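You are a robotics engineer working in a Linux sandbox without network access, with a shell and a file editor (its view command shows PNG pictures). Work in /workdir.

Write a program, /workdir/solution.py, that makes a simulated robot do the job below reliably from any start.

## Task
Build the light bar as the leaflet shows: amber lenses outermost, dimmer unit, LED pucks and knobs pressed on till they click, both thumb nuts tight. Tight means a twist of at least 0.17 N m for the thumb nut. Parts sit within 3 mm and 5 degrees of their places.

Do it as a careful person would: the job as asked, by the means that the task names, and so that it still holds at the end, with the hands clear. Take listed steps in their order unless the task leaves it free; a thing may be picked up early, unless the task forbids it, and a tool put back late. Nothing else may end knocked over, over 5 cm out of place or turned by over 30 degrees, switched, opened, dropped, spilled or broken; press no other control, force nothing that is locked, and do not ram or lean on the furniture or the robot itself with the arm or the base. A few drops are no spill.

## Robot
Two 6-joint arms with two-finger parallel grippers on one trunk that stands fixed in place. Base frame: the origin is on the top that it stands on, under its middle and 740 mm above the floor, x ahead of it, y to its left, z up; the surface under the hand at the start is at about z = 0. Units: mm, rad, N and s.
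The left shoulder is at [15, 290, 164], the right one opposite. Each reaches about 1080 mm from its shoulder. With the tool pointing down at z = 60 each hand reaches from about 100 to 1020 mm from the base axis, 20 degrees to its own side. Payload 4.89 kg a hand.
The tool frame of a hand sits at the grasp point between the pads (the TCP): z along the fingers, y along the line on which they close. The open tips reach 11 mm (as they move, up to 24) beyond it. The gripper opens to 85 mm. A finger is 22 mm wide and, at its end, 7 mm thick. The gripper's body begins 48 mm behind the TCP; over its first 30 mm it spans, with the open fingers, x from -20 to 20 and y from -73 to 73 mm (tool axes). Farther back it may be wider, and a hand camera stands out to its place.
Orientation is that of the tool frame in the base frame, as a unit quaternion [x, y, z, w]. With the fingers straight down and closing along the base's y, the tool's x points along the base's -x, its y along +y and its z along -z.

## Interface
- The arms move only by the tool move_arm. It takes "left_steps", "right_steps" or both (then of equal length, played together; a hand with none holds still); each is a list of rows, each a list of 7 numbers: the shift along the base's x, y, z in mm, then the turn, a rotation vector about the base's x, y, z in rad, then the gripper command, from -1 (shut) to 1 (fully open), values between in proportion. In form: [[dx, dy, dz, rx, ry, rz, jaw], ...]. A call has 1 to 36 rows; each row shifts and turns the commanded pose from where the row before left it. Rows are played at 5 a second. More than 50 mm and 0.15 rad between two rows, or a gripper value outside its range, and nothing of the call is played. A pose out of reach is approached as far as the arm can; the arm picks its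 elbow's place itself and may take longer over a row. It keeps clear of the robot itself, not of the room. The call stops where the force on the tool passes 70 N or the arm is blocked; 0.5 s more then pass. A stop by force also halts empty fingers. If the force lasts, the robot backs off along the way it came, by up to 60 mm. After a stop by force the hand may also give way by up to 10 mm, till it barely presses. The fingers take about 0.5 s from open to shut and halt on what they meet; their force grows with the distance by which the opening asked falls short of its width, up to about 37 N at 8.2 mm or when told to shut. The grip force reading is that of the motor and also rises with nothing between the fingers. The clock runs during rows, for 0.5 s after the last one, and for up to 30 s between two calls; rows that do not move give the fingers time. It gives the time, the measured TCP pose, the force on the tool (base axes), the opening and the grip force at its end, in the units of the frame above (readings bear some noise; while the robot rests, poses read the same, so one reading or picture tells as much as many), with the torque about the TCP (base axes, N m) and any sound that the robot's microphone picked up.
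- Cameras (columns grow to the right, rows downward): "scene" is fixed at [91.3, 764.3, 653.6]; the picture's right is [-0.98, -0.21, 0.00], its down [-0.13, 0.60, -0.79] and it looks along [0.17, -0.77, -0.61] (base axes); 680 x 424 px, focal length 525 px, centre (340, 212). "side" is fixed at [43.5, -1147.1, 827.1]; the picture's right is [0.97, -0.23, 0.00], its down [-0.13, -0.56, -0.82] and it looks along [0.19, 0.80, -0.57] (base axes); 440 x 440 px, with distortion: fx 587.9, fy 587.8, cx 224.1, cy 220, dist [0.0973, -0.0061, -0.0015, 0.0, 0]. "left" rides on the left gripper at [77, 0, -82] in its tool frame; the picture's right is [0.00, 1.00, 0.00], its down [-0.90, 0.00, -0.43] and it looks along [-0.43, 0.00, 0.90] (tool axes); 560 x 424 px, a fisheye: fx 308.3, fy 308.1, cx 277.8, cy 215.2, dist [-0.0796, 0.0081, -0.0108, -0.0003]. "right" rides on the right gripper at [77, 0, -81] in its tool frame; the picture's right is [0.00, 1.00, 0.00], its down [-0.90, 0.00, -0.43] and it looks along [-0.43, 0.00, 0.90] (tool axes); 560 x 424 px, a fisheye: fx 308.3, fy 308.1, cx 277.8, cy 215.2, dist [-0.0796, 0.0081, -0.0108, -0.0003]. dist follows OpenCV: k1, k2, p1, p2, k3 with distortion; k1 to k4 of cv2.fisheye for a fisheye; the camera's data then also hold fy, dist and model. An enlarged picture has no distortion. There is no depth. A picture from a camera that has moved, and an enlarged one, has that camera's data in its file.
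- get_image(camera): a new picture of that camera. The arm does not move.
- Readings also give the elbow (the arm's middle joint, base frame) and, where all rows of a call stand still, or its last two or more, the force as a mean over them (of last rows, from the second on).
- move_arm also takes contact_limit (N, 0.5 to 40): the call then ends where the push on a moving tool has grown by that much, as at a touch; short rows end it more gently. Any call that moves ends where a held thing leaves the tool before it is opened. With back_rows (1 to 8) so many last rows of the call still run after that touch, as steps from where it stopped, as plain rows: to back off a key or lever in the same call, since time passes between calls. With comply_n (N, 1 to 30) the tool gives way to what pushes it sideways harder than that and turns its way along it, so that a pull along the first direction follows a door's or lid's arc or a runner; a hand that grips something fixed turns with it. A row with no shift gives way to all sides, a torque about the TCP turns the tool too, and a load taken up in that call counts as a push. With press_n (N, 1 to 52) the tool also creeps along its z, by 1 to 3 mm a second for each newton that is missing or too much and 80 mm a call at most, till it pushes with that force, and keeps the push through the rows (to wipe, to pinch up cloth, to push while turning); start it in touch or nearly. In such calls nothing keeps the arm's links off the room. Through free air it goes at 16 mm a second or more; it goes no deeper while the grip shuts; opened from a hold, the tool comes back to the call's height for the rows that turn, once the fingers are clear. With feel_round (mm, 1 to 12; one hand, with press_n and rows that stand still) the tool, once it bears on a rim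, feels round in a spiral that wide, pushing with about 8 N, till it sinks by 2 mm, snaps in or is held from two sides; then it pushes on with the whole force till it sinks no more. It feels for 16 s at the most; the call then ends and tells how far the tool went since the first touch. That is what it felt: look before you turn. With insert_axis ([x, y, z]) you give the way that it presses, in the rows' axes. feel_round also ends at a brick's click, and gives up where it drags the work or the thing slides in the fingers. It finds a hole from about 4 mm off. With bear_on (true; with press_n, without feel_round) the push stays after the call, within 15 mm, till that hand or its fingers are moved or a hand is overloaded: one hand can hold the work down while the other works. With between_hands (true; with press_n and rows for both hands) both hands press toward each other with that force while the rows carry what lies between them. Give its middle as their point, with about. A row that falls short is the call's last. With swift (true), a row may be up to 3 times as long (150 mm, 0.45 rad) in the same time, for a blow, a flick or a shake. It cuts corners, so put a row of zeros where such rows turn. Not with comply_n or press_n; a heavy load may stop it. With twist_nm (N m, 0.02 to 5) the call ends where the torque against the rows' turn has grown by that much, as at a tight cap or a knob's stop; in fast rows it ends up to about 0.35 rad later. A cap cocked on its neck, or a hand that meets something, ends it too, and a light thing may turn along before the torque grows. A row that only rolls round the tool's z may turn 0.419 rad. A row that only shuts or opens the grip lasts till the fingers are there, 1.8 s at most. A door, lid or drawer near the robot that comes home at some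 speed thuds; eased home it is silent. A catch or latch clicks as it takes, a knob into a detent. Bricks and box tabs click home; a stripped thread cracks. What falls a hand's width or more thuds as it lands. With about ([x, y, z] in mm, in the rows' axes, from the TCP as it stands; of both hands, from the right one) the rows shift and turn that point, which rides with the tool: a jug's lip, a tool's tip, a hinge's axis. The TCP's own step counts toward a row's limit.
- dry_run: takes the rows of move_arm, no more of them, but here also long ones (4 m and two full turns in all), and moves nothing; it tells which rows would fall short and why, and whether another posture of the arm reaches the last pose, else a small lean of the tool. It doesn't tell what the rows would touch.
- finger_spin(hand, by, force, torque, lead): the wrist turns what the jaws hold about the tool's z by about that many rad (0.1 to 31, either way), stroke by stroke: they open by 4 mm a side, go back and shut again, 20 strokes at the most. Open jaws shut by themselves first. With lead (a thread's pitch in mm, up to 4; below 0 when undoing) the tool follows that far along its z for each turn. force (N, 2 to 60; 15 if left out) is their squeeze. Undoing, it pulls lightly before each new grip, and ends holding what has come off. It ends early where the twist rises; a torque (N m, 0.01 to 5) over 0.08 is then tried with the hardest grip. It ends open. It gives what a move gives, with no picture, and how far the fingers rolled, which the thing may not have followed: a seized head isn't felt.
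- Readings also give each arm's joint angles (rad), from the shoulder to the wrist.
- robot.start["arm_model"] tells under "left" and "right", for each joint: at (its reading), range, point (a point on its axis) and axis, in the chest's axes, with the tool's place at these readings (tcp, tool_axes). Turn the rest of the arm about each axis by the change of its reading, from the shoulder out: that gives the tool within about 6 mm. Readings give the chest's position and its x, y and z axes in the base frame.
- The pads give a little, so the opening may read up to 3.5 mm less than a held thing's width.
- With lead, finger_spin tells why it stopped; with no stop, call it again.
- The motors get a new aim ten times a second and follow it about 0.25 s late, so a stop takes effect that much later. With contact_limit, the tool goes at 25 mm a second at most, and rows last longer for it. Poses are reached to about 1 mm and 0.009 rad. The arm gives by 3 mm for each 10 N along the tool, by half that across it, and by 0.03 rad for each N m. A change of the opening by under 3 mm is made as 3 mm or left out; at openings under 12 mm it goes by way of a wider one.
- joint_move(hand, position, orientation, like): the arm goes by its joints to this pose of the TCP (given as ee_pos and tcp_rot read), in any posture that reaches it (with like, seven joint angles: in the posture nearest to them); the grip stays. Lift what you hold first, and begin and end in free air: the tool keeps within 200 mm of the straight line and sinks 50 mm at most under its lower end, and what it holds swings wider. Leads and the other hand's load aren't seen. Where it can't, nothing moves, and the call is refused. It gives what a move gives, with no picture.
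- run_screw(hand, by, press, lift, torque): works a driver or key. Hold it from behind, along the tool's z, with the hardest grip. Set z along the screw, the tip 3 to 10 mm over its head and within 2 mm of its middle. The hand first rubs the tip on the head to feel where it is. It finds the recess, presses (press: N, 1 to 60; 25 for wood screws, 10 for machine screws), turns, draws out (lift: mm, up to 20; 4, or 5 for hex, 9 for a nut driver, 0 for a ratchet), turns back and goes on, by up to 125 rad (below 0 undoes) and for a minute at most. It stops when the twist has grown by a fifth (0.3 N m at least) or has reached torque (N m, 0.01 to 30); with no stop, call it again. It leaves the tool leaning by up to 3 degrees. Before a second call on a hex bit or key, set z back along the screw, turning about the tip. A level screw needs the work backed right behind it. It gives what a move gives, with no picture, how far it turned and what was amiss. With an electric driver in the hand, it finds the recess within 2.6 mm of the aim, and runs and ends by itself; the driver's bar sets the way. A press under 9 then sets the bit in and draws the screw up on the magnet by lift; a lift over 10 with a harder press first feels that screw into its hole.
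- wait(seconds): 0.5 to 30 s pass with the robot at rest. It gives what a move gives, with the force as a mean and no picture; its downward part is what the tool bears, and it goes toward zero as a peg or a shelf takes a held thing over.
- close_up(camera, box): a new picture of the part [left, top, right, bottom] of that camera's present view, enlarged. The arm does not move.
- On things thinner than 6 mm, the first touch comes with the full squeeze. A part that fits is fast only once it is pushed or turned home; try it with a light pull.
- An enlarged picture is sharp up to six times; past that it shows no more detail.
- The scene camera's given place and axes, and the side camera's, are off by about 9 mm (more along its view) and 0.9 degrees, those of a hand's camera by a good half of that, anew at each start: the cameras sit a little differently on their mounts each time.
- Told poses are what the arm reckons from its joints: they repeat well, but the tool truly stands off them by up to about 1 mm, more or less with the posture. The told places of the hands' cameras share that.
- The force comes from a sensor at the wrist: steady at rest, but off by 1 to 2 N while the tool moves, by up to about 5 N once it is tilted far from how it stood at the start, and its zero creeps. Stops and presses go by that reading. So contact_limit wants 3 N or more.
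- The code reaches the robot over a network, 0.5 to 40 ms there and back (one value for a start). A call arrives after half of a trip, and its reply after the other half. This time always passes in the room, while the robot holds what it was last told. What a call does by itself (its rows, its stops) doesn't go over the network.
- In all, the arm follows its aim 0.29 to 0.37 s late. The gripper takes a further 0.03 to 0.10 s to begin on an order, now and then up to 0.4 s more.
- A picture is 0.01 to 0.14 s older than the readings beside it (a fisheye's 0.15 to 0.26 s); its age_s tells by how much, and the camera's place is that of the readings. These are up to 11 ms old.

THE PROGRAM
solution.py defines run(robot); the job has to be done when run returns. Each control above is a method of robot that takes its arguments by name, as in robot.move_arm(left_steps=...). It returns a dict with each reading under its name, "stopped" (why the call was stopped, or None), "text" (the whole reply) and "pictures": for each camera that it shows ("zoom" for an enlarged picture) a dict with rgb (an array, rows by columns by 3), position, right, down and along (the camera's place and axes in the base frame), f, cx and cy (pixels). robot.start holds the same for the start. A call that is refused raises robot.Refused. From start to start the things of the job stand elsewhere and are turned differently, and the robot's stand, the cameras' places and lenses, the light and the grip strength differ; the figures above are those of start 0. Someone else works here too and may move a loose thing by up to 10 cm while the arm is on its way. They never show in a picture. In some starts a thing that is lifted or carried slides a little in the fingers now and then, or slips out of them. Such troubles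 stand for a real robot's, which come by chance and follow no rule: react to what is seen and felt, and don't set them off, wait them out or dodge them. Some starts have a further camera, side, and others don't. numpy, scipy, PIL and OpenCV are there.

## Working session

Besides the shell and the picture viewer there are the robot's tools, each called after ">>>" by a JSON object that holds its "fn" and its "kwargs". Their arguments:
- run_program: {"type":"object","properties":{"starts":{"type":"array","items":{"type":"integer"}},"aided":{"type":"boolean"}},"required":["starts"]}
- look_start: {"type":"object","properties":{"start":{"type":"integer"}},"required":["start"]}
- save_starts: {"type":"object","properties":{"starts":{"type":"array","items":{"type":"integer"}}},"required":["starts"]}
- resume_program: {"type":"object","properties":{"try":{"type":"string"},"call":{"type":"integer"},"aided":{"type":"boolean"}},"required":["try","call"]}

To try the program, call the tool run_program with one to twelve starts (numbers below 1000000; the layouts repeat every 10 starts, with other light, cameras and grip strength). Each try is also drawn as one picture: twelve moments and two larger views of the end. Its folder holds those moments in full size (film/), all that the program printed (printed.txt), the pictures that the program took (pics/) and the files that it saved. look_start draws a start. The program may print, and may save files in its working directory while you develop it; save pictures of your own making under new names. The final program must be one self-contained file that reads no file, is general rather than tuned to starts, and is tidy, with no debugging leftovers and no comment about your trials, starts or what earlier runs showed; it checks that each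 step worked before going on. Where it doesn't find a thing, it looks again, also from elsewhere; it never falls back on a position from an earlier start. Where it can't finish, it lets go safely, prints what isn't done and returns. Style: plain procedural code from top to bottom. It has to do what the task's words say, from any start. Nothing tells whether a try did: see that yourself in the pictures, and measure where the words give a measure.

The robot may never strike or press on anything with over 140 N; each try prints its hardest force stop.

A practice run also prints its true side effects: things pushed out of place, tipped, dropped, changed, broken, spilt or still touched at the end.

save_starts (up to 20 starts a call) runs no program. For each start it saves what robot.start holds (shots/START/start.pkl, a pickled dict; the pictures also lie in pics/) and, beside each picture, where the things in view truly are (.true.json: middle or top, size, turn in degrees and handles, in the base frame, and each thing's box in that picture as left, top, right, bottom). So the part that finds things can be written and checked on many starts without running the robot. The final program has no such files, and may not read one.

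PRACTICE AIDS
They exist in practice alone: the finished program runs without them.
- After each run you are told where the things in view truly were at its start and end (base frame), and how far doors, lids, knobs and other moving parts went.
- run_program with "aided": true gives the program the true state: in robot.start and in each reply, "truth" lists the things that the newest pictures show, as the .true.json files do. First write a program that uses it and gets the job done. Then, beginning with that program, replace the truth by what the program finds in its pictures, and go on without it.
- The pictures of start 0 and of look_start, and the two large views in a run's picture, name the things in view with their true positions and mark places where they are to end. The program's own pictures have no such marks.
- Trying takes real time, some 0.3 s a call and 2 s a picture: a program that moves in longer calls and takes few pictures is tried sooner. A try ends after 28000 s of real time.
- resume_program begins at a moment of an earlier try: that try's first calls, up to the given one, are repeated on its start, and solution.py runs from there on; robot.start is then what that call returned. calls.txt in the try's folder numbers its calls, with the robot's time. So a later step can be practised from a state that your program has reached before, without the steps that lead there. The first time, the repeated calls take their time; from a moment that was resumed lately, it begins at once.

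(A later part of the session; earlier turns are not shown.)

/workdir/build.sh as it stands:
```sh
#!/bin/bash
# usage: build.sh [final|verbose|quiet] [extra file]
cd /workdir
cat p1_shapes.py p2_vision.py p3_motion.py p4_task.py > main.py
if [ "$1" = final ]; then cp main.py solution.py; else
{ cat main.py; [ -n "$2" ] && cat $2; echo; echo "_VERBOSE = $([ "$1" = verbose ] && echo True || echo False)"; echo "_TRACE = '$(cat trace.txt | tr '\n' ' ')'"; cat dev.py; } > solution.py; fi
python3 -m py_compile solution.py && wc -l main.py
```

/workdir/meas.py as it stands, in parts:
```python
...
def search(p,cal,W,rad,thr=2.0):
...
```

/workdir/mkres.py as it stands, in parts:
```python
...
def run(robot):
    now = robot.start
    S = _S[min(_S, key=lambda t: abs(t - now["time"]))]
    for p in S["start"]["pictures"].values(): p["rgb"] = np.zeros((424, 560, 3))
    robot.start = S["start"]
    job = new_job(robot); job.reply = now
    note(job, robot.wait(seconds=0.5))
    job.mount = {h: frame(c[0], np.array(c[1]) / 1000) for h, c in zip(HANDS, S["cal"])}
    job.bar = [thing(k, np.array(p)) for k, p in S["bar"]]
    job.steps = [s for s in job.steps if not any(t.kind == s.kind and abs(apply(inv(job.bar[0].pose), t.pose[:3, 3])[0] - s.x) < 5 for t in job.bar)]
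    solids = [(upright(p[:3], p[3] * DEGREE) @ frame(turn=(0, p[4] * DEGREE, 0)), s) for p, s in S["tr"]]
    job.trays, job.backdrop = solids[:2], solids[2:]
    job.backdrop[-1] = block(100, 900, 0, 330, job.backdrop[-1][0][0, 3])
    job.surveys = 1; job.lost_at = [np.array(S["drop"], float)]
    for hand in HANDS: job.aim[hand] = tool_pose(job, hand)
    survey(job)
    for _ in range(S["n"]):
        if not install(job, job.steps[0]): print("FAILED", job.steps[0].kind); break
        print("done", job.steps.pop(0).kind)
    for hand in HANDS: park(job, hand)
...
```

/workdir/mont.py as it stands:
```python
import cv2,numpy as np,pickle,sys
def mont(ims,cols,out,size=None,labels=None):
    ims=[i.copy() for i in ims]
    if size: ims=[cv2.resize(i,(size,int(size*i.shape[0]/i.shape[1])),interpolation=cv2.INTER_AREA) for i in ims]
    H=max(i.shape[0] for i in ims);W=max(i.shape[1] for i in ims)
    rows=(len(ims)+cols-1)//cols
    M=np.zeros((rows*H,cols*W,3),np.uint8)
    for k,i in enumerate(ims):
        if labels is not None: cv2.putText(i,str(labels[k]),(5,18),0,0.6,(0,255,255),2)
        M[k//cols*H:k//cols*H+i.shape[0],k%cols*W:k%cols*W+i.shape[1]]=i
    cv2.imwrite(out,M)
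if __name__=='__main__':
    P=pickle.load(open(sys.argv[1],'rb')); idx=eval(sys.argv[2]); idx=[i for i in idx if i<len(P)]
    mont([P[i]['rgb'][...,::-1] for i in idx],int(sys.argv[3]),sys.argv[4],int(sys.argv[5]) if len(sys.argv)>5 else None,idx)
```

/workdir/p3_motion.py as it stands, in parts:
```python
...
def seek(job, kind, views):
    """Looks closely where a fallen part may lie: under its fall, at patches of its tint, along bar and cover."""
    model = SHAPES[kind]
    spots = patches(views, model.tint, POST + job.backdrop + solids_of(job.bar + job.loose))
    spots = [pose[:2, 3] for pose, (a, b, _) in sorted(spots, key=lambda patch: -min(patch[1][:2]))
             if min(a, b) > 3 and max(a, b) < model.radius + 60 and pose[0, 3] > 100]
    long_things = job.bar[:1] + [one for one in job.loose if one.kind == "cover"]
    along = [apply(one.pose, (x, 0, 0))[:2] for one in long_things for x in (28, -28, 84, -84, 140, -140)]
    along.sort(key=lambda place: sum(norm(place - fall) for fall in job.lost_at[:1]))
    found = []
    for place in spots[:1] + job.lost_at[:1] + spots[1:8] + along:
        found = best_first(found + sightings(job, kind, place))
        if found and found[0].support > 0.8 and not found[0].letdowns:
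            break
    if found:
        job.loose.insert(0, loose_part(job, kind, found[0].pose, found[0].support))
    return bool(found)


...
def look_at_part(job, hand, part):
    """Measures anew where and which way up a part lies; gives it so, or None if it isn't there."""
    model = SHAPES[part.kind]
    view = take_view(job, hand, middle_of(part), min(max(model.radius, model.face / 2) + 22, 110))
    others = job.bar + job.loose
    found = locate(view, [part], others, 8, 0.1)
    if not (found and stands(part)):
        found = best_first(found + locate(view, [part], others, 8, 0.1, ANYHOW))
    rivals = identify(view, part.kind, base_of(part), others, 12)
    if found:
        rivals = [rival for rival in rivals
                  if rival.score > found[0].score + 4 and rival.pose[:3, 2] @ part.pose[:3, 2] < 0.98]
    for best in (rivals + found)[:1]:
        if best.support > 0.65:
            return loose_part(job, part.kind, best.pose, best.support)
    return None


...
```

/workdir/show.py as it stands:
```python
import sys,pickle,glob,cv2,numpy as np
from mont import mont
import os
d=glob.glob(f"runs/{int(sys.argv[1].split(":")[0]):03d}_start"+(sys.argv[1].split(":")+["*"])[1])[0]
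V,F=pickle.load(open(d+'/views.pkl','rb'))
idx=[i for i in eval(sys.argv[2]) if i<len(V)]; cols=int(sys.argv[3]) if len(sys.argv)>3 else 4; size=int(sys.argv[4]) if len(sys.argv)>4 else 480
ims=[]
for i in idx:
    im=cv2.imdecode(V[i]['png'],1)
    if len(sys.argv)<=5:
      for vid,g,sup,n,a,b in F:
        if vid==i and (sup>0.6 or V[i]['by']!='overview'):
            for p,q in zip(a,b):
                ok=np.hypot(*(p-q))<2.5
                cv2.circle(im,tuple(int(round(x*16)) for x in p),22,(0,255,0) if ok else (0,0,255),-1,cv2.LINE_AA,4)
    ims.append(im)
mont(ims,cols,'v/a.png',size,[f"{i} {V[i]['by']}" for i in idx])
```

>>> {"fn": "resume_program", "kwargs": {"try": "035_start167", "call": 844}}

```text
start 167: the program ran to its end; ended at 1644 s after 70 calls; force stops 0; side effects: none; picture: runs/041_start167/film.png
truly, at the start (base frame, mm): heat sink middle [255.0, 12.0, 40.0], turned -89.0 degrees; reflector cup middle [277.0, 445.0, 21.0], turned -66.0 degrees; amber lens middle [259.0, -229.0, 13.0], turned -101.0 degrees; reflector cup middle [342.0, 477.0, 21.0], turned -66.0 degrees; opal lens middle [315.0, -316.0, 13.0], turned -101.0 degrees; reflector cup middle [369.0, 410.0, 21.0], turned -66.0 degrees; opal lens middle [243.0, -300.0, 13.0], turned -101.0 degrees; reflector cup middle [402.0, 345.0, 21.0], turned -66.0 degrees; amber lens middle [331.0, -242.0, 13.0], turned -101.0 degrees; light bar cover middle [429.0, 10.0, 23.0], turned 100.0 degrees; spacer sleeve middle [227.0, -374.0, 25.0], turned -101.0 degrees; spacer sleeve middle [286.0, -386.0, 25.0], turned -101.0 degrees; dimmer unit middle [209.0, 411.0, 32.0], turned -63.0 degrees; led puck middle [239.0, 339.0, 10.0], turned -66.0 degrees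; led puck middle [269.0, 282.0, 10.0], turned -66.0 degrees; led puck middle [332.0, 308.0, 10.0], turned -66.0 degrees
truly, at the end (base frame, mm): heat sink middle [255.0, 12.0, 40.0], turned -88.0 degrees; reflector cup middle [258.0, -92.0, 41.0], turned -139.0 degrees; amber lens middle [253.0, 116.0, 61.0], turned -36.0 degrees; reflector cup middle [254.0, 68.0, 41.0], turned -139.0 degrees; opal lens middle [256.0, -43.0, 61.0], turned -54.0 degrees; reflector cup middle [253.0, 116.0, 41.0], turned -124.0 degrees; opal lens middle [253.0, 68.0, 61.0], turned -70.0 degrees; reflector cup middle [257.0, -43.0, 41.0], turned -130.0 degrees; amber lens middle [258.0, -91.0, 61.0], turned -60.0 degrees; light bar cover middle [255.0, 12.0, 47.0], turned 91.0 degrees; spacer sleeve middle [251.0, 154.0, 45.0], turned -36.0 degrees; spacer sleeve middle [259.0, -129.0, 45.0], turned -39.0 degrees; dimmer unit middle [255.0, 12.0, 52.0], turned -89.0 degrees; led puck middle [253.0, 68.0, 30.0], turned -108.0 degrees; led puck middle [258.0, -92.0, 30.0], turned -95.0 degrees; led puck middle [256.0, -44.0, 30.0], turned -122.0 degrees
Traceback (most recent call last):
  File "solution.py", line 1727, in run
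    try: _run(_Proxy(robot))
         ~~~~^^^^^^^^^^^^^^^
  File "solution.py", line 1607, in run
    survey(job)
    ~~~~~~^^^^^
  File "solution.py", line 1664, in g
    try: r = f(*a, **k)
             ~^^^^^^^^^
  File "solution.py", line 976, in survey
    if not seek(job, kind, views):
           ~~~~^^^^^^^^^^^^^^^^^^
  File "solution.py", line 1664, in g
    try: r = f(*a, **k)
             ~^^^^^^^^^
  File "solution.py", line 945, in seek
    found = best_first(found + sightings(job, kind, place))
                               ~~~~~~~~~^^^^^^^^^^^^^^^^^^
  File "solution.py", line 1664, in g
    try: r = f(*a, **k)
             ~^^^^^^^^^
  File "solution.py", line 1711, in sightings
    _D.quiet = True; r = _sightings(*a); _D.quiet = False; return r
                         ~~~~~~~~~~^^^^
  File "solution.py", line 918, in sightings
    first = look_down_on(job, np.mean(points, axis=0), SHAPES[kind].radius + 55)
  File "solution.py", line 842, in look_down_on
    if best and travel(job, hand, best.tool):
                ~~~~~~^^^^^^^^^^^^^^^^^^^^^^
  File "solution.py", line 684, in travel
    return move(job, hand, arc_to(job, hand, goal)) and is_at(job, hand, goal, 5)
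           ~~~~^^^^^^^^^^^^^^^^^^^^^^^^^^^^^^^^^^^^
  File "solution.py", line 1717, in move
    r = _move(job, hand, poses, step, **o)
  File "solution.py", line 637, in move
    done = play(job, hand, rows_through(job, hand, poses, step, 0.12), **options)
  File "solution.py", line 629, in play
    note(job, job.robot.move_arm(**{f"{hand}_steps": rows[first:first + 36]}, **options))
    ~~~~^^^^^^^^^^^^^^^^^^^^^^^^^^^^^^^^^^^^^^^^^^^^^^^^^^^^^^^^^^^^^^^^^^^^^^^^^^^^^^^^^
  File "solution.py", line 1615, in note
    if _time.time() - _T0 > 1100: raise RuntimeError("time cap at " + job.steps[0].kind)
                                  ^^^^^^^^^^^^^^^^^^^^^^^^^^^^^^^^^^^^^^^^^^^^^^^^^^^^^^
RuntimeError: time cap at thumb nut
END calls 70 dry 13 views 16 real 249 bar 22
```

```bash
cd /workdir && cp old/v8/solution.py solution.py; grep -E "sightings|seek" runs/038_start166/log.txt | cut -c1-170; echo; grep -E "sightings|seek" runs/041_start167/log.txt | cut -c1-170; echo; grep -E "plan_grasp|< pick|set_down|< seek|sightings  " runs/039_start163/log.txt | cut -c1-150
```

```text
  > seek  dimmer unit (v0,v1,v2,v3) #15 real20
    > sightings  dimmer unit [179.0, 139.0] #15 real20
    < sightings (R,R,R,R) [214 0.76 [208.03, 142.75, 21.41, -78.31, 69.64]] [153 0.71 [172.68, 136.12, 34.81, -78.24, 110.65]]
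    > sightings  dimmer unit [236.0, 98.0] #24 real60
    < sightings () 
    > sightings  dimmer unit [230.36, 48.92] #32 real101
    < sightings () 
    > sightings  dimmer unit [232.49, -7.04] #40 real178
    < sightings () 
    > sightings  dimmer unit [369.71, 62.17] #49 real263
    < sightings () 
    > sightings  dimmer unit [234.62, -63.0] #58 real343
    < sightings () 
    > sightings  dimmer unit [378.54, 6.87] #67 real424
    < sightings () 
    > sightings  dimmer unit [387.37, -48.43] #76 real504
    < sightings () 
    > sightings  dimmer unit [236.75, -118.96] #85 real586
    < sightings () 
    > sightings  dimmer unit [396.2, -103.73] #93 real672
    < sightings () 
    > sightings  dimmer unit [238.88, -174.92] #101 real757
    < sightings () 
    > sightings  dimmer unit [405.03, -159.03] #109 real845
    < sightings () 
    > sightings  dimmer unit [241.01, -230.88] #117 real944
    < sightings () 
    > sightings  dimmer unit [413.86, -214.33] #125 real1043

  > seek  thumb nut (v0,v1,v2,v3) #15 real12
    > sightings  thumb nut [378.0, -187.0] #15 real13
    < sightings (R,R,R,R) [79 0.61 [381.65, -194.91, 11.7, 110.34, 90.06]]
    > sightings  thumb nut [346.0, -171.0] #24 real31
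    < sightings (R,R,R,R) [124 0.79 [381.56, -195.19, 12.59, 110.67, 90.38]]
    > sightings  thumb nut [259.03, -127.79] #34 real56
    < sightings () 
    > sightings  thumb nut [257.27, -71.82] #43 real109
    < sightings () 
    > sightings  thumb nut [255.5, -15.84] #51 real160
    < sightings () 
    > sightings  thumb nut [253.74, 40.13] #59 real202
    < sightings () 
    > sightings  thumb nut [251.98, 96.1] #68 real239

    > sightings  LED puck [248.0, -131.0] #15 real23
    > sightings  LED puck [242.38, -155.35] #23 real55
    > sightings  LED puck [247.82, -99.61] #31 real88
    > sightings  LED puck [236.95, -211.08] #39 real134
    > sightings  LED puck [253.25, -43.88] #47 real173
    > sightings  LED puck [382.81, -130.06] #55 real220
    > sightings  LED puck [376.58, -185.71] #63 real252
    > sightings  LED puck [258.69, 11.86] #71 real284
    > sightings  LED puck [389.04, -74.41] #80 real322
    > sightings  LED puck [370.36, -241.36] #89 real353
    > sightings  LED puck [395.26, -18.75] #97 real389
    > sightings  LED puck [264.12, 67.59] #105 real421
    > sightings  LED puck [401.49, 36.9] #114 real459
  < seek True LED puck[242.2, -79.9, 75.44, 151.41, 90.02]
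    > plan_grasp  LED puck[242.2, -79.9, 75.44, 151.41, 90.02] LED puck@-104.0 0.00 #122 real488
    < plan_grasp None 
    > plan_grasp  LED puck[242.2, -79.9, 75.44, 151.41, 90.02] LED puck@-104.0 0.35 #123 real500
    < plan_grasp (right,6.13,0.00,0,-6,rank17.0) 
  < pick None HELD
  > set_down  #150 real524
  < set_down None LED puck[421.39, 273.81, 13.0, -46.56, 90.0]
    > plan_grasp  LED puck[421.39, 273.81, 13.0, -46.56, 90.0] LED puck@-104.0 0.00 #1109 real790
    < plan_grasp (right,2.33,-0.52,0,0,rank1.5) 
  < pick None NOTHELD
    > plan_grasp  LED puck[418.72, 274.0, 13.07, -64.37, 90.39] LED puck@-104.0 0.00 #1160 real817
    < plan_grasp (left,-1.12,0.92,0,0,rank3.5) 
  < pick None HELD
  > set_down  #1193 real838
  < set_down None LED puck[380.03, 105.0, 0.08, -89.83, 0.36]
    > plan_grasp  LED puck[380.03, 105.0, 0.08, -89.83, 0.36] LED puck@-104.0 0.00 #1201 real849
    < plan_grasp (left,5.24,0.00,0,0,rank0.4) 
  < pick None HELD
```

```bash
cd /workdir && cat > t43.py <<'E'
import glob,re,numpy as np
rows=[]
for d in sorted(glob.glob('runs/0[23][0-9]_start*')):
    try: L=open(d+'/log.txt').read().split('\n')
    except Exception: continue
    if int(d[5:8])<26: continue
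    cur=[]
    for i,l in enumerate(L):
        if '> seek' in l: cur=[]; kind=l.split('seek')[1].split('(')[0].strip()
        m=re.search(r'< sightings \(R.*?\) \[(\d+) ([\d.]+) (\[.*?\])\]',l)
        if m: cur.append((int(m[1]),float(m[2]),eval(m[3])))
        m=re.search(r'< seek True [a-zA-Z ]+(\[.*\])',l)
        if m:
            fin=eval(m[1]); nxt=[x.strip().split()[-1] for x in L[i:i+60] if '< pick' in x][:1]
            for s,sup,p in cur:
                same=np.hypot(p[0]-fin[0],p[1]-fin[1])<8
                if sup<=0.8 and s>55: rows.append((s,sup,d[5:],kind,'chosen' if same else 'OTHER',nxt))
for r in sorted(rows,reverse=True): print(*r)
E
python3 t43.py | head -40
```

```text
510 0.79 030_start103 cover chosen ['HELD']
505 0.8 030_start103 cover chosen ['HELD']
153 0.65 030_start103 cover OTHER ['HELD']
153 0.63 030_start103 cover OTHER ['HELD']
128 0.79 035_start167 thumb nut chosen ['NOTHELD']
120 0.77 035_start167 thumb nut chosen ['NOTHELD']
119 0.77 035_start167 thumb nut chosen ['NOTHELD']
117 0.77 035_start167 thumb nut chosen ['NOTHELD']
114 0.75 035_start167 thumb nut chosen ['NOTHELD']
96 0.77 039_start163 LED puck chosen ['HELD']
96 0.77 035_start163 LED puck chosen ['NOTHELD']
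96 0.75 035_start163 LED puck chosen ['NOTHELD']
94 0.76 039_start163 LED puck chosen ['HELD']
94 0.76 035_start163 LED puck chosen ['NOTHELD']
85 0.63 035_start167 thumb nut chosen ['NOTHELD']
77 0.63 035_start167 thumb nut chosen ['NOTHELD']
77 0.61 035_start167 thumb nut chosen ['NOTHELD']
75 0.6 035_start167 thumb nut chosen ['NOTHELD']
59 0.67 035_start163 LED puck OTHER ['NOTHELD']
57 0.66 035_start163 LED puck OTHER ['NOTHELD']
56 0.67 035_start163 LED puck OTHER ['NOTHELD']
```

```bash
cd /workdir && python3 - <<'E'
def sub(f,a,b):
    s=open(f).read(); assert s.count(a)==1,(f,a,s.count(a)); open(f,'w').write(s.replace(a,b))
sub('p3_motion.py','if found and found[0].support > 0.8 and not found[0].letdowns:','if found and found[0].support > (0.72 if found[0].score > 90 else 0.8) and not found[0].letdowns:')
sub('mkres.py','    now = robot.start\n','    global _T0; _T0 = _time.time(); now = robot.start\n')
sub('mkres.py','> 1100','> 700')
E
python3 mkres.py 35:166:115:5 35:167:844:1 && ./build.sh quiet x8.py
```

```text
188.4 3 [236, 98] 4 ([778.73, 0.0, 165.0, -0.0, 0.0], [100.0, 900.0, 165.0])
1408.7 22 [346, -171] 4 ([796.0, 0.0, 165.0, -0.0, 0.0], [100.0, 900.0, 165.0])
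1590 main.py
```

>>> {"fn": "resume_program", "kwargs": {"try": "035_start167", "call": 844}}

```text
start 167: the program ran to its end; ended at 2145 s after 263 calls; force stops 0; side effects: none; picture: runs/042_start167/film.png
truly, at the start (base frame, mm): heat sink middle [255.0, 12.0, 40.0], turned -89.0 degrees; reflector cup middle [277.0, 445.0, 21.0], turned -66.0 degrees; amber lens middle [259.0, -229.0, 13.0], turned -101.0 degrees; reflector cup middle [342.0, 477.0, 21.0], turned -66.0 degrees; opal lens middle [315.0, -316.0, 13.0], turned -101.0 degrees; reflector cup middle [369.0, 410.0, 21.0], turned -66.0 degrees; opal lens middle [243.0, -300.0, 13.0], turned -101.0 degrees; reflector cup middle [402.0, 345.0, 21.0], turned -66.0 degrees; amber lens middle [331.0, -242.0, 13.0], turned -101.0 degrees; light bar cover middle [429.0, 10.0, 23.0], turned 100.0 degrees; spacer sleeve middle [227.0, -374.0, 25.0], turned -101.0 degrees; spacer sleeve middle [286.0, -386.0, 25.0], turned -101.0 degrees; dimmer unit middle [209.0, 411.0, 32.0], turned -63.0 degrees; led puck middle [239.0, 339.0, 10.0], turned -66.0 degrees; led puck middle [269.0, 282.0, 10.0], turned -66.0 degrees; led puck middle [332.0, 308.0, 10.0], turned -66.0 degrees
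truly, at the end (base frame, mm): heat sink middle [255.0, 12.0, 40.0], turned -88.0 degrees; amber lens middle [253.0, 116.0, 61.0], turned -36.0 degrees; opal lens middle [256.0, -43.0, 61.0], turned -54.0 degrees; opal lens middle [253.0, 68.0, 61.0], turned -70.0 degrees; amber lens middle [258.0, -91.0, 61.0], turned -60.0 degrees; light bar cover middle [255.0, 12.0, 47.0], turned 91.0 degrees; spacer sleeve middle [259.0, -129.0, 45.0], turned -39.0 degrees; dimmer unit middle [255.0, 12.0, 52.0], turned -89.0 degrees; thumb nut middle [379.0, -189.0, 11.0], turned 20.0 degrees; dimmer knob middle [381.0, -360.0, 12.0], turned -101.0 degrees; thumb nut middle [251.0, 153.0, 76.0], turned -55.0 degrees; dimmer knob middle [371.0, -409.0, 12.0], turned -101.0 degrees; lens tray middle [315.0, -314.0, 6.0], turned -101.0 degrees; leaflet middle [609.0, 43.0, 133.0], turned -89.0 degrees; reflector tray middle [304.0, 381.0, 6.0], turned -66.0 degrees
Traceback (most recent call last):
  File "solution.py", line 1727, in run
    try: _run(_Proxy(robot))
         ~~~~^^^^^^^^^^^^^^^
  File "solution.py", line 1609, in run
    if not install(job, job.steps[0]): print("FAILED", job.steps[0].kind); break
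           ~~~~~~~^^^^^^^^^^^^^^^^^^^
  File "solution.py", line 1664, in g
    try: r = f(*a, **k)
             ~^^^^^^^^^
  File "solution.py", line 1506, in install
    hand = bring_to_seat(job, step)
  File "solution.py", line 1488, in bring_to_seat
    pick(job, part, step)
    ~~~~^^^^^^^^^^^^^^^^^
  File "solution.py", line 1664, in g
    try: r = f(*a, **k)
             ~^^^^^^^^^
  File "solution.py", line 1208, in pick
    if not travel(job, hand, raised(grasp.tool, max(CARRY_HEIGHT - base_of(part)[2], clear))):
           ~~~~~~^^^^^^^^^^^^^^^^^^^^^^^^^^^^^^^^^^^^^^^^^^^^^^^^^^^^^^^^^^^^^^^^^^^^^^^^^^^^
  File "solution.py", line 684, in travel
    return move(job, hand, arc_to(job, hand, goal)) and is_at(job, hand, goal, 5)
           ~~~~^^^^^^^^^^^^^^^^^^^^^^^^^^^^^^^^^^^^
  File "solution.py", line 1717, in move
    r = _move(job, hand, poses, step, **o)
  File "solution.py", line 637, in move
    done = play(job, hand, rows_through(job, hand, poses, step, 0.12), **options)
  File "solution.py", line 629, in play
    note(job, job.robot.move_arm(**{f"{hand}_steps": rows[first:first + 36]}, **options))
    ~~~~^^^^^^^^^^^^^^^^^^^^^^^^^^^^^^^^^^^^^^^^^^^^^^^^^^^^^^^^^^^^^^^^^^^^^^^^^^^^^^^^^
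  File "solution.py", line 1615, in note
    if _time.time() - _T0 > 700: raise RuntimeError("time cap at " + job.steps[0].kind)
                                 ^^^^^^^^^^^^^^^^^^^^^^^^^^^^^^^^^^^^^^^^^^^^^^^^^^^^^^
RuntimeError: time cap at thumb nut
END calls 263 dry 90 views 46 real 705 bar 22
```

>>> {"fn": "resume_program", "kwargs": {"try": "035_start166", "call": 115}}

```text
start 166: the program ran to its end; ended at 810 s after 530 calls; force stops 0; side effects: none; picture: runs/043_start166/film.png
truly, at the start (base frame, mm): heat sink middle [235.0, -92.0, 40.0], turned -88.0 degrees; reflector cup middle [240.0, 300.0, 21.0], turned -89.0 degrees; amber lens middle [254.0, -344.0, 13.0], turned -84.0 degrees; reflector cup middle [312.0, 303.0, 21.0], turned -89.0 degrees; opal lens middle [333.0, -411.0, 13.0], turned -84.0 degrees; reflector cup middle [311.0, 231.0, 21.0], turned -89.0 degrees; opal lens middle [259.0, -416.0, 13.0], turned -84.0 degrees; reflector cup middle [315.0, 158.0, 21.0], turned -89.0 degrees; amber lens middle [327.0, -335.0, 13.0], turned -84.0 degrees; light bar cover middle [392.0, -77.0, 23.0], turned -81.0 degrees; spacer sleeve middle [266.0, -492.0, 25.0], turned -84.0 degrees; spacer sleeve middle [326.0, -486.0, 25.0], turned -84.0 degrees; dimmer unit middle [164.0, 296.0, 32.0], turned -86.0 degrees; led puck middle [163.0, 218.0, 10.0], turned -89.0 degrees; led puck middle [168.0, 154.0, 10.0], turned -89.0 degrees; led puck middle [236.0, 152.0, 10.0], turned -89.0 degrees
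truly, at the end (base frame, mm): heat sink middle [235.0, -92.0, 40.0], turned -88.0 degrees; reflector cup middle [240.0, 300.0, 21.0], turned -89.0 degrees; amber lens middle [254.0, -344.0, 13.0], turned -84.0 degrees; reflector cup middle [312.0, 303.0, 21.0], turned -89.0 degrees; opal lens middle [333.0, -411.0, 13.0], turned -84.0 degrees; reflector cup middle [311.0, 231.0, 21.0], turned -89.0 degrees; opal lens middle [259.0, -416.0, 13.0], turned -84.0 degrees; reflector cup middle [315.0, 158.0, 21.0], turned -89.0 degrees; amber lens middle [327.0, -335.0, 13.0], turned -84.0 degrees; light bar cover middle [392.0, -77.0, 23.0], turned -81.0 degrees; spacer sleeve middle [266.0, -492.0, 25.0], turned -84.0 degrees; spacer sleeve middle [326.0, -486.0, 25.0], turned -84.0 degrees; dimmer unit middle [235.0, -92.0, 52.0], turned -88.0 degrees; led puck middle [238.0, -148.0, 30.0], turned -87.0 degrees; led puck middle [239.0, -196.0, 30.0], turned -140.0 degrees; led puck middle [232.0, 12.0, 30.0], turned -99.0 degrees
done dimmer unit
done LED puck
done LED puck
done LED puck
done LED puck
END calls 530 dry 305 views 39 real 494 bar 10
```

```bash
cd /workdir && cp old/v8/solution.py solution.py; grep -E "< plan_grasp|< pick|< seek|look_at_part t|look_at_part N|err|#[0-9]+ t|ident.*thumb" runs/042_start167/log.txt | grep -v "ident" | cut -c1-200 | head -34; python3 show.py 42:167 "range(8,12)" 4 400
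```

```text
  < seek True thumb nut[381.56, -194.46, 12.06, 110.4, 90.28]
    < plan_grasp None 
    < plan_grasp None 
    < plan_grasp (right,1.58,1.05,0,0,rank8.8) 
    < look_at_part None 
  < pick None NOTHELD
    < seek True thumb nut[381.9, -193.64, 11.39, 112.53, 83.0]
    < plan_grasp None 
    < plan_grasp None 
    < plan_grasp (right,1.62,0.79,6,0,rank15.0) 
    < look_at_part None 
  < pick None NOTHELD
    < seek True thumb nut[381.79, -194.92, 12.01, 110.36, 90.06]
    < plan_grasp None 
    < plan_grasp None 
    < plan_grasp (right,1.58,0.92,0,0,rank8.9) 
```

View /workdir/v/a.png

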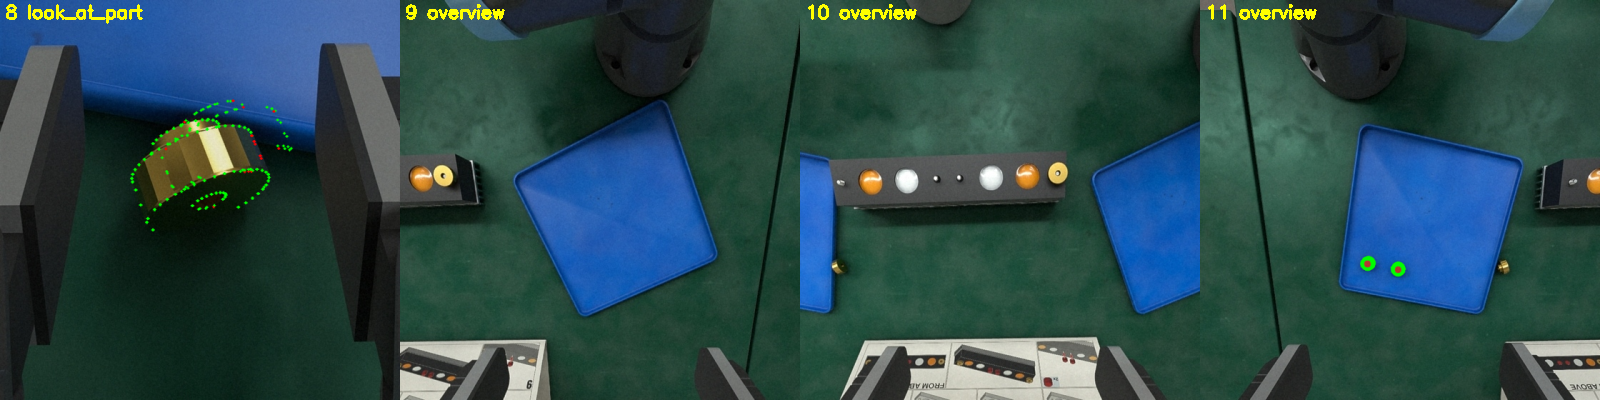

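```bash
cd /workdir && grep -E -A6 "> look_at_part" runs/042_start167/log.txt | cut -c1-170 | head -16; grep -E "< sightings \(R" runs/042_start167/log.txt | cut -c1-90
```

```text
    > look_at_part  right thumb nut[381.56, -194.46, 12.06, 110.4, 90.28] #66 real69
      fit v8 thumb nut 1 sup 0.64/104 [ 0.33  0.03 -0.24] [-0.1  -0.11 -0.  ] res 0.31
      fit v8 thumb nut 1 sup 0.22/104 [ 2.43 -0.26 -1.18] [ 0.04  0.04 -0.  ] res 0.90
      fit v8 thumb nut 1 sup 0.64/104 [ 0.25  0.01 -0.2 ] [-0.18 -0.17 -0.  ] res 0.30
      fit v8 thumb nut 1 sup 0.25/104 [ 4.6   0.05 -2.14] [-2.75  0.7  -0.  ] res 0.90
      ident v8 thumb nut [0.64/30 t90 [ 379.  -186.6   -0.3]]
    < look_at_part None 
--
    > look_at_part  right thumb nut[381.9, -193.64, 11.39, 112.53, 83.0] #156 real389
      fit v27 thumb nut 1 sup 0.36/104 [ 1.16  0.31 -0.21] [0.05 0.09 0.  ] res 0.93
      fit v27 thumb nut 1 sup 0.32/104 [-0.79 -0.16  0.5 ] [-0.02 -0.08 -0.  ] res 1.01
      fit v27 thumb nut 1 sup 0.61/104 [ 3.64  0.32 -2.33] [2.41 9.44 0.  ] res 0.47
      fit v27 thumb nut 1 sup 0.33/104 [-4.75 -0.51  1.76] [ 4.4   4.65 -0.  ] res 0.76
      ident v27 thumb nut [0.65/24 t96 [ 378.4 -189.2   -9.3]]
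    < look_at_part None 
    < sightings (R,R,R,R) [89 0.67 [381.95, -193.59, 7.89, 112.25, 83.05]]
    < sightings (R,R,R,R) [123 0.75 [381.56, -194.46, 12.02, 110.4, 90.28]]
      < sightings (R,R,R) [38 0.60 [381.9, -193.64, 8.59, 112.53, 83.0]]
      < sightings (R,R,R,R) [28 0.63 [381.79, -194.92, 11.62, 110.36, 90.06]]
```

```bash
cd /workdir && for d in runs/02[6-9]_* runs/03[0-9]_* runs/04[0-9]_*; do [ -f $d/log.txt ] && grep -B1 "< look_at_part None" $d/log.txt | grep -E "ident.*\[" | sed "s|^ *|${d#runs/} |" | cut -c1-120; done
```

```text
035_start162 ident v131 spacer sleeve [0.61/5 t83 [295.8 190.9   2.7]]
042_start167 ident v8 thumb nut [0.64/30 t90 [ 379.  -186.6   -0.3]]
042_start167 ident v27 thumb nut [0.65/24 t96 [ 378.4 -189.2   -9.3]]
```

```bash
cd /workdir && python3 - <<'E'
def sub(f,a,b):
    s=open(f).read(); assert s.count(a)==1,(f,a,s.count(a)); open(f,'w').write(s.replace(a,b))
sub('p3_motion.py','        if best.support > 0.65:\n','        if best.support > 0.65 or best.score > 20:\n')
E
./build.sh quiet x8.py
```

```text
1590 main.py
```

>>> {"fn": "resume_program", "kwargs": {"try": "035_start167", "call": 844}}

```text
start 167: the program ran to its end; ended at 1736 s after 104 calls; force stops 0; side effects: none; picture: runs/044_start167/film.png
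truly, at the start (base frame, mm): heat sink middle [255.0, 12.0, 40.0], turned -89.0 degrees; reflector cup middle [277.0, 445.0, 21.0], turned -66.0 degrees; amber lens middle [259.0, -229.0, 13.0], turned -101.0 degrees; reflector cup middle [342.0, 477.0, 21.0], turned -66.0 degrees; opal lens middle [315.0, -316.0, 13.0], turned -101.0 degrees; reflector cup middle [369.0, 410.0, 21.0], turned -66.0 degrees; opal lens middle [243.0, -300.0, 13.0], turned -101.0 degrees; reflector cup middle [402.0, 345.0, 21.0], turned -66.0 degrees; amber lens middle [331.0, -242.0, 13.0], turned -101.0 degrees; light bar cover middle [429.0, 10.0, 23.0], turned 100.0 degrees; spacer sleeve middle [227.0, -374.0, 25.0], turned -101.0 degrees; spacer sleeve middle [286.0, -386.0, 25.0], turned -101.0 degrees; dimmer unit middle [209.0, 411.0, 32.0], turned -63.0 degrees; led puck middle [239.0, 339.0, 10.0], turned -66.0 degrees; led puck middle [269.0, 282.0, 10.0], turned -66.0 degrees; led puck middle [332.0, 308.0, 10.0], turned -66.0 degrees
truly, at the end (base frame, mm): heat sink middle [254.0, 12.0, 40.0], turned -89.0 degrees; amber lens middle [253.0, 115.0, 61.0], turned -37.0 degrees; opal lens middle [254.0, -44.0, 61.0], turned -55.0 degrees; opal lens middle [253.0, 67.0, 61.0], turned -71.0 degrees; amber lens middle [256.0, -92.0, 61.0], turned -61.0 degrees; light bar cover middle [254.0, 12.0, 47.0], turned 91.0 degrees; dimmer unit middle [254.0, 12.0, 52.0], turned -89.0 degrees; thumb nut middle [256.0, -129.0, 76.0], turned -136.0 degrees; dimmer knob middle [381.0, -360.0, 12.0], turned -101.0 degrees; thumb nut middle [251.0, 153.0, 76.0], turned -55.0 degrees; dimmer knob middle [371.0, -409.0, 12.0], turned -101.0 degrees; reflector tray middle [304.0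, 381.0, 6.0], turned -66.0 degrees; lens tray middle [315.0, -314.0, 6.0], turned -101.0 degrees
done thumb nut
END calls 104 dry 30 views 14 real 272 bar 23
```

```bash
cd /workdir && cp old/v8/solution.py solution.py; grep -E "< plan_grasp|< pick|< seek|< look_at_part|< set_down|< install|< tighten|#[0-9]+ t" runs/044_start167/log.txt | cut -c1-170 | head -30
```

```text
  < seek True thumb nut[381.61, -194.83, 12.05, 110.55, 90.21]
    < plan_grasp None 
    < plan_grasp None 
    < plan_grasp (right,1.58,0.92,0,0,rank8.9) 
    < look_at_part thumb nut[381.85, -195.09, 12.03, 110.43, 90.15] 
  < pick None HELD
    #73 t1519.8 move r 20 {'contact_limit': 4} [380.2, -12.8, 27.2] F [1.6, -0.2, -0.8] T [0.21, 0.21, 0.14] w 24.0 stopped in row 16 (right hand): contact
  < set_down None thumb nut[380.23, 0.0, 0.19, 89.92, 1.54]
    < plan_grasp (left,5.24,0.00,0,0,rank0.4) 
    < look_at_part thumb nut[382.91, 0.95, 0.1, 89.92, 0.85] 
  < pick None HELD
    #95 t1559.5 move l 21 {'contact_limit': 10} [257.9, -128.3, 103.6] F [-0.6, 0.7, -0.5] T [-0.13, -0.03, 0.06] w 23.6 stopped in row 12 (left hand): contact
    #96 t1622.1 fing l 0 {'by': 31, 'force': 20, 'torque': 0.25, 'lead': 1.0} [257.3, -128.5, 100.8] F [0.6, 0.2, -1.4] T [-0.05, 0.13, 0.03] w 35.6 fingers rolled: 17.80
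    #97 t1691.8 fing l 0 {'by': 31, 'force': 20, 'torque': 0.25, 'lead': 1.0} [256.5, -128.8, 98.0] F [0.0, -0.1, -0.3] T [0.0, 0.05, 0.02] w 34.4 fingers rolled: 18.85|s
    #98 t1714.6 fing l 0 {'by': 31, 'force': 20, 'torque': 0.25, 'lead': 1.0} [256.7, -128.9, 97.8] F [-0.3, 0.8, -1.5] T [-0.14, -0.01, 0.03] w 34.4 fingers rolled: 1.37
    #99 t1725.9 fing l 0 {'by': 31, 'force': 20, 'torque': 0.25, 'lead': 1.0} [256.5, -128.8, 97.8] F [0.3, 0.9, -1.2] T [-0.15, 0.08, 0.02] w 34.4 fingers rolled: 0.0|st
  < tighten None 
< install True 
```

```bash
cd /workdir && ./build.sh final && mkdir -p old/v9 && cp p?_*.py solution.py old/v9/ && awk 'length>120{print FILENAME": "FNR": "length}' solution.py; python3 -m pyflakes solution.py 2>/dev/null; grep -n -E "open\(|pickle|truth|_log|DROP|import " solution.py; diff old/v8/solution.py solution.py | grep '^>' | cut -c1-125
```

```text
1590 main.py
7:from itertools import product
8:from types import SimpleNamespace as Record
10:import cv2
11:import numpy as np
12:from numpy.linalg import inv, norm
13:from scipy.optimize import least_squares
14:from scipy.spatial.transform import Rotation
>     tips = [(0, 0, 0)] + [tip for tilt in (18, 60, 90, 120) for tip in ((tilt, 0, 0), (0, tilt, 0))]
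>     core = min(SHAPES[kind].solids[0][1][2], 7)
>             letdowns = sum(norm(middle_of(one) - middle_of(seen)) < 12 for one in job.dead_ends)
>             fits_in = kind == "cover" or gap(middle_of(seen)[None], solids_of(bulky))[0] > core - 3
>     """Looks closely where a fallen part may lie: under its fall, at patches of its tint, along bar and cover."""
>     long_things = job.bar[:1] + [one for one in job.loose if one.kind == "cover"]
>     along = [apply(one.pose, (x, 0, 0))[:2] for one in long_things for x in (28, -28, 84, -84, 140, -140)]
>     along.sort(key=lambda place: sum(norm(place - fall) for fall in job.lost_at[:1]))
>     for place in spots[:1] + job.lost_at[:1] + spots[1:8] + along:
>         if found and found[0].support > (0.72 if found[0].score > 90 else 0.8) and not found[0].letdowns:
>         taken = job.backdrop + solids_of(job.bar + job.loose + [one for one in job.dead_ends if one.kind == kind])
>         if best.support > 0.65 or best.score > 20:
> def grasp_yaws(part, skew):
>     """The yaws at which the pads meet a part about squarely, but for a skew."""
>     return [np.arctan2(-axis[0], axis[1]) + skew + turn for axis in axes if abs(axis[2]) < 0.35 for turn in (0, np.pi)]
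> def grasp_options(job, hand, part, lean, skew=0.0):
>     """Grasps at a lean that take no tray's rim and no other part between the fingers.
>     beside = [solid for solid in others if part.kind != "cover" and gap(pose[None, :3, 3], [solid])[0] < 40]
>     for yaw in grasp_yaws(part, skew):
>             pinched = apply(tool, pinch)
>             clash = -gap(pinched, beneath).min(initial=0)
>             if bite > 2.5 and width < OPEN - 10 and gap(pinched, rims).min() > 0 and gap(pinched, beside).min() > -4:
> def plan_grasp(job, part, step, skew):
>             grasp = roomiest(job, hand, grasp_options(job, hand, part, lean, skew), base_of(part))
>     for skew in np.array([0, 20, -20, 40, -40]) * DEGREE:
>         grasp = plan_grasp(job, part, step, skew)
>         if grasp:
>             break
>     else:
>         job.dead_ends.append(part)
>     yaws = [yaw for yaw in grasp_yaws(seen or part, skew) if abs(wrapped(yaw - grasp.yaw)) < 0.2]
>         job.dead_ends.append(part)
>         touched = not move(job, hand, [raised(goal, -9)], 1.0, contact_limit=10)
>         set_jaw(job, hand, 14)
>             job.dead_ends.append(part)
>                  dead_ends=[], misses=[], lost_at=[], held=None, is_home=False, tare=0.0,
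```

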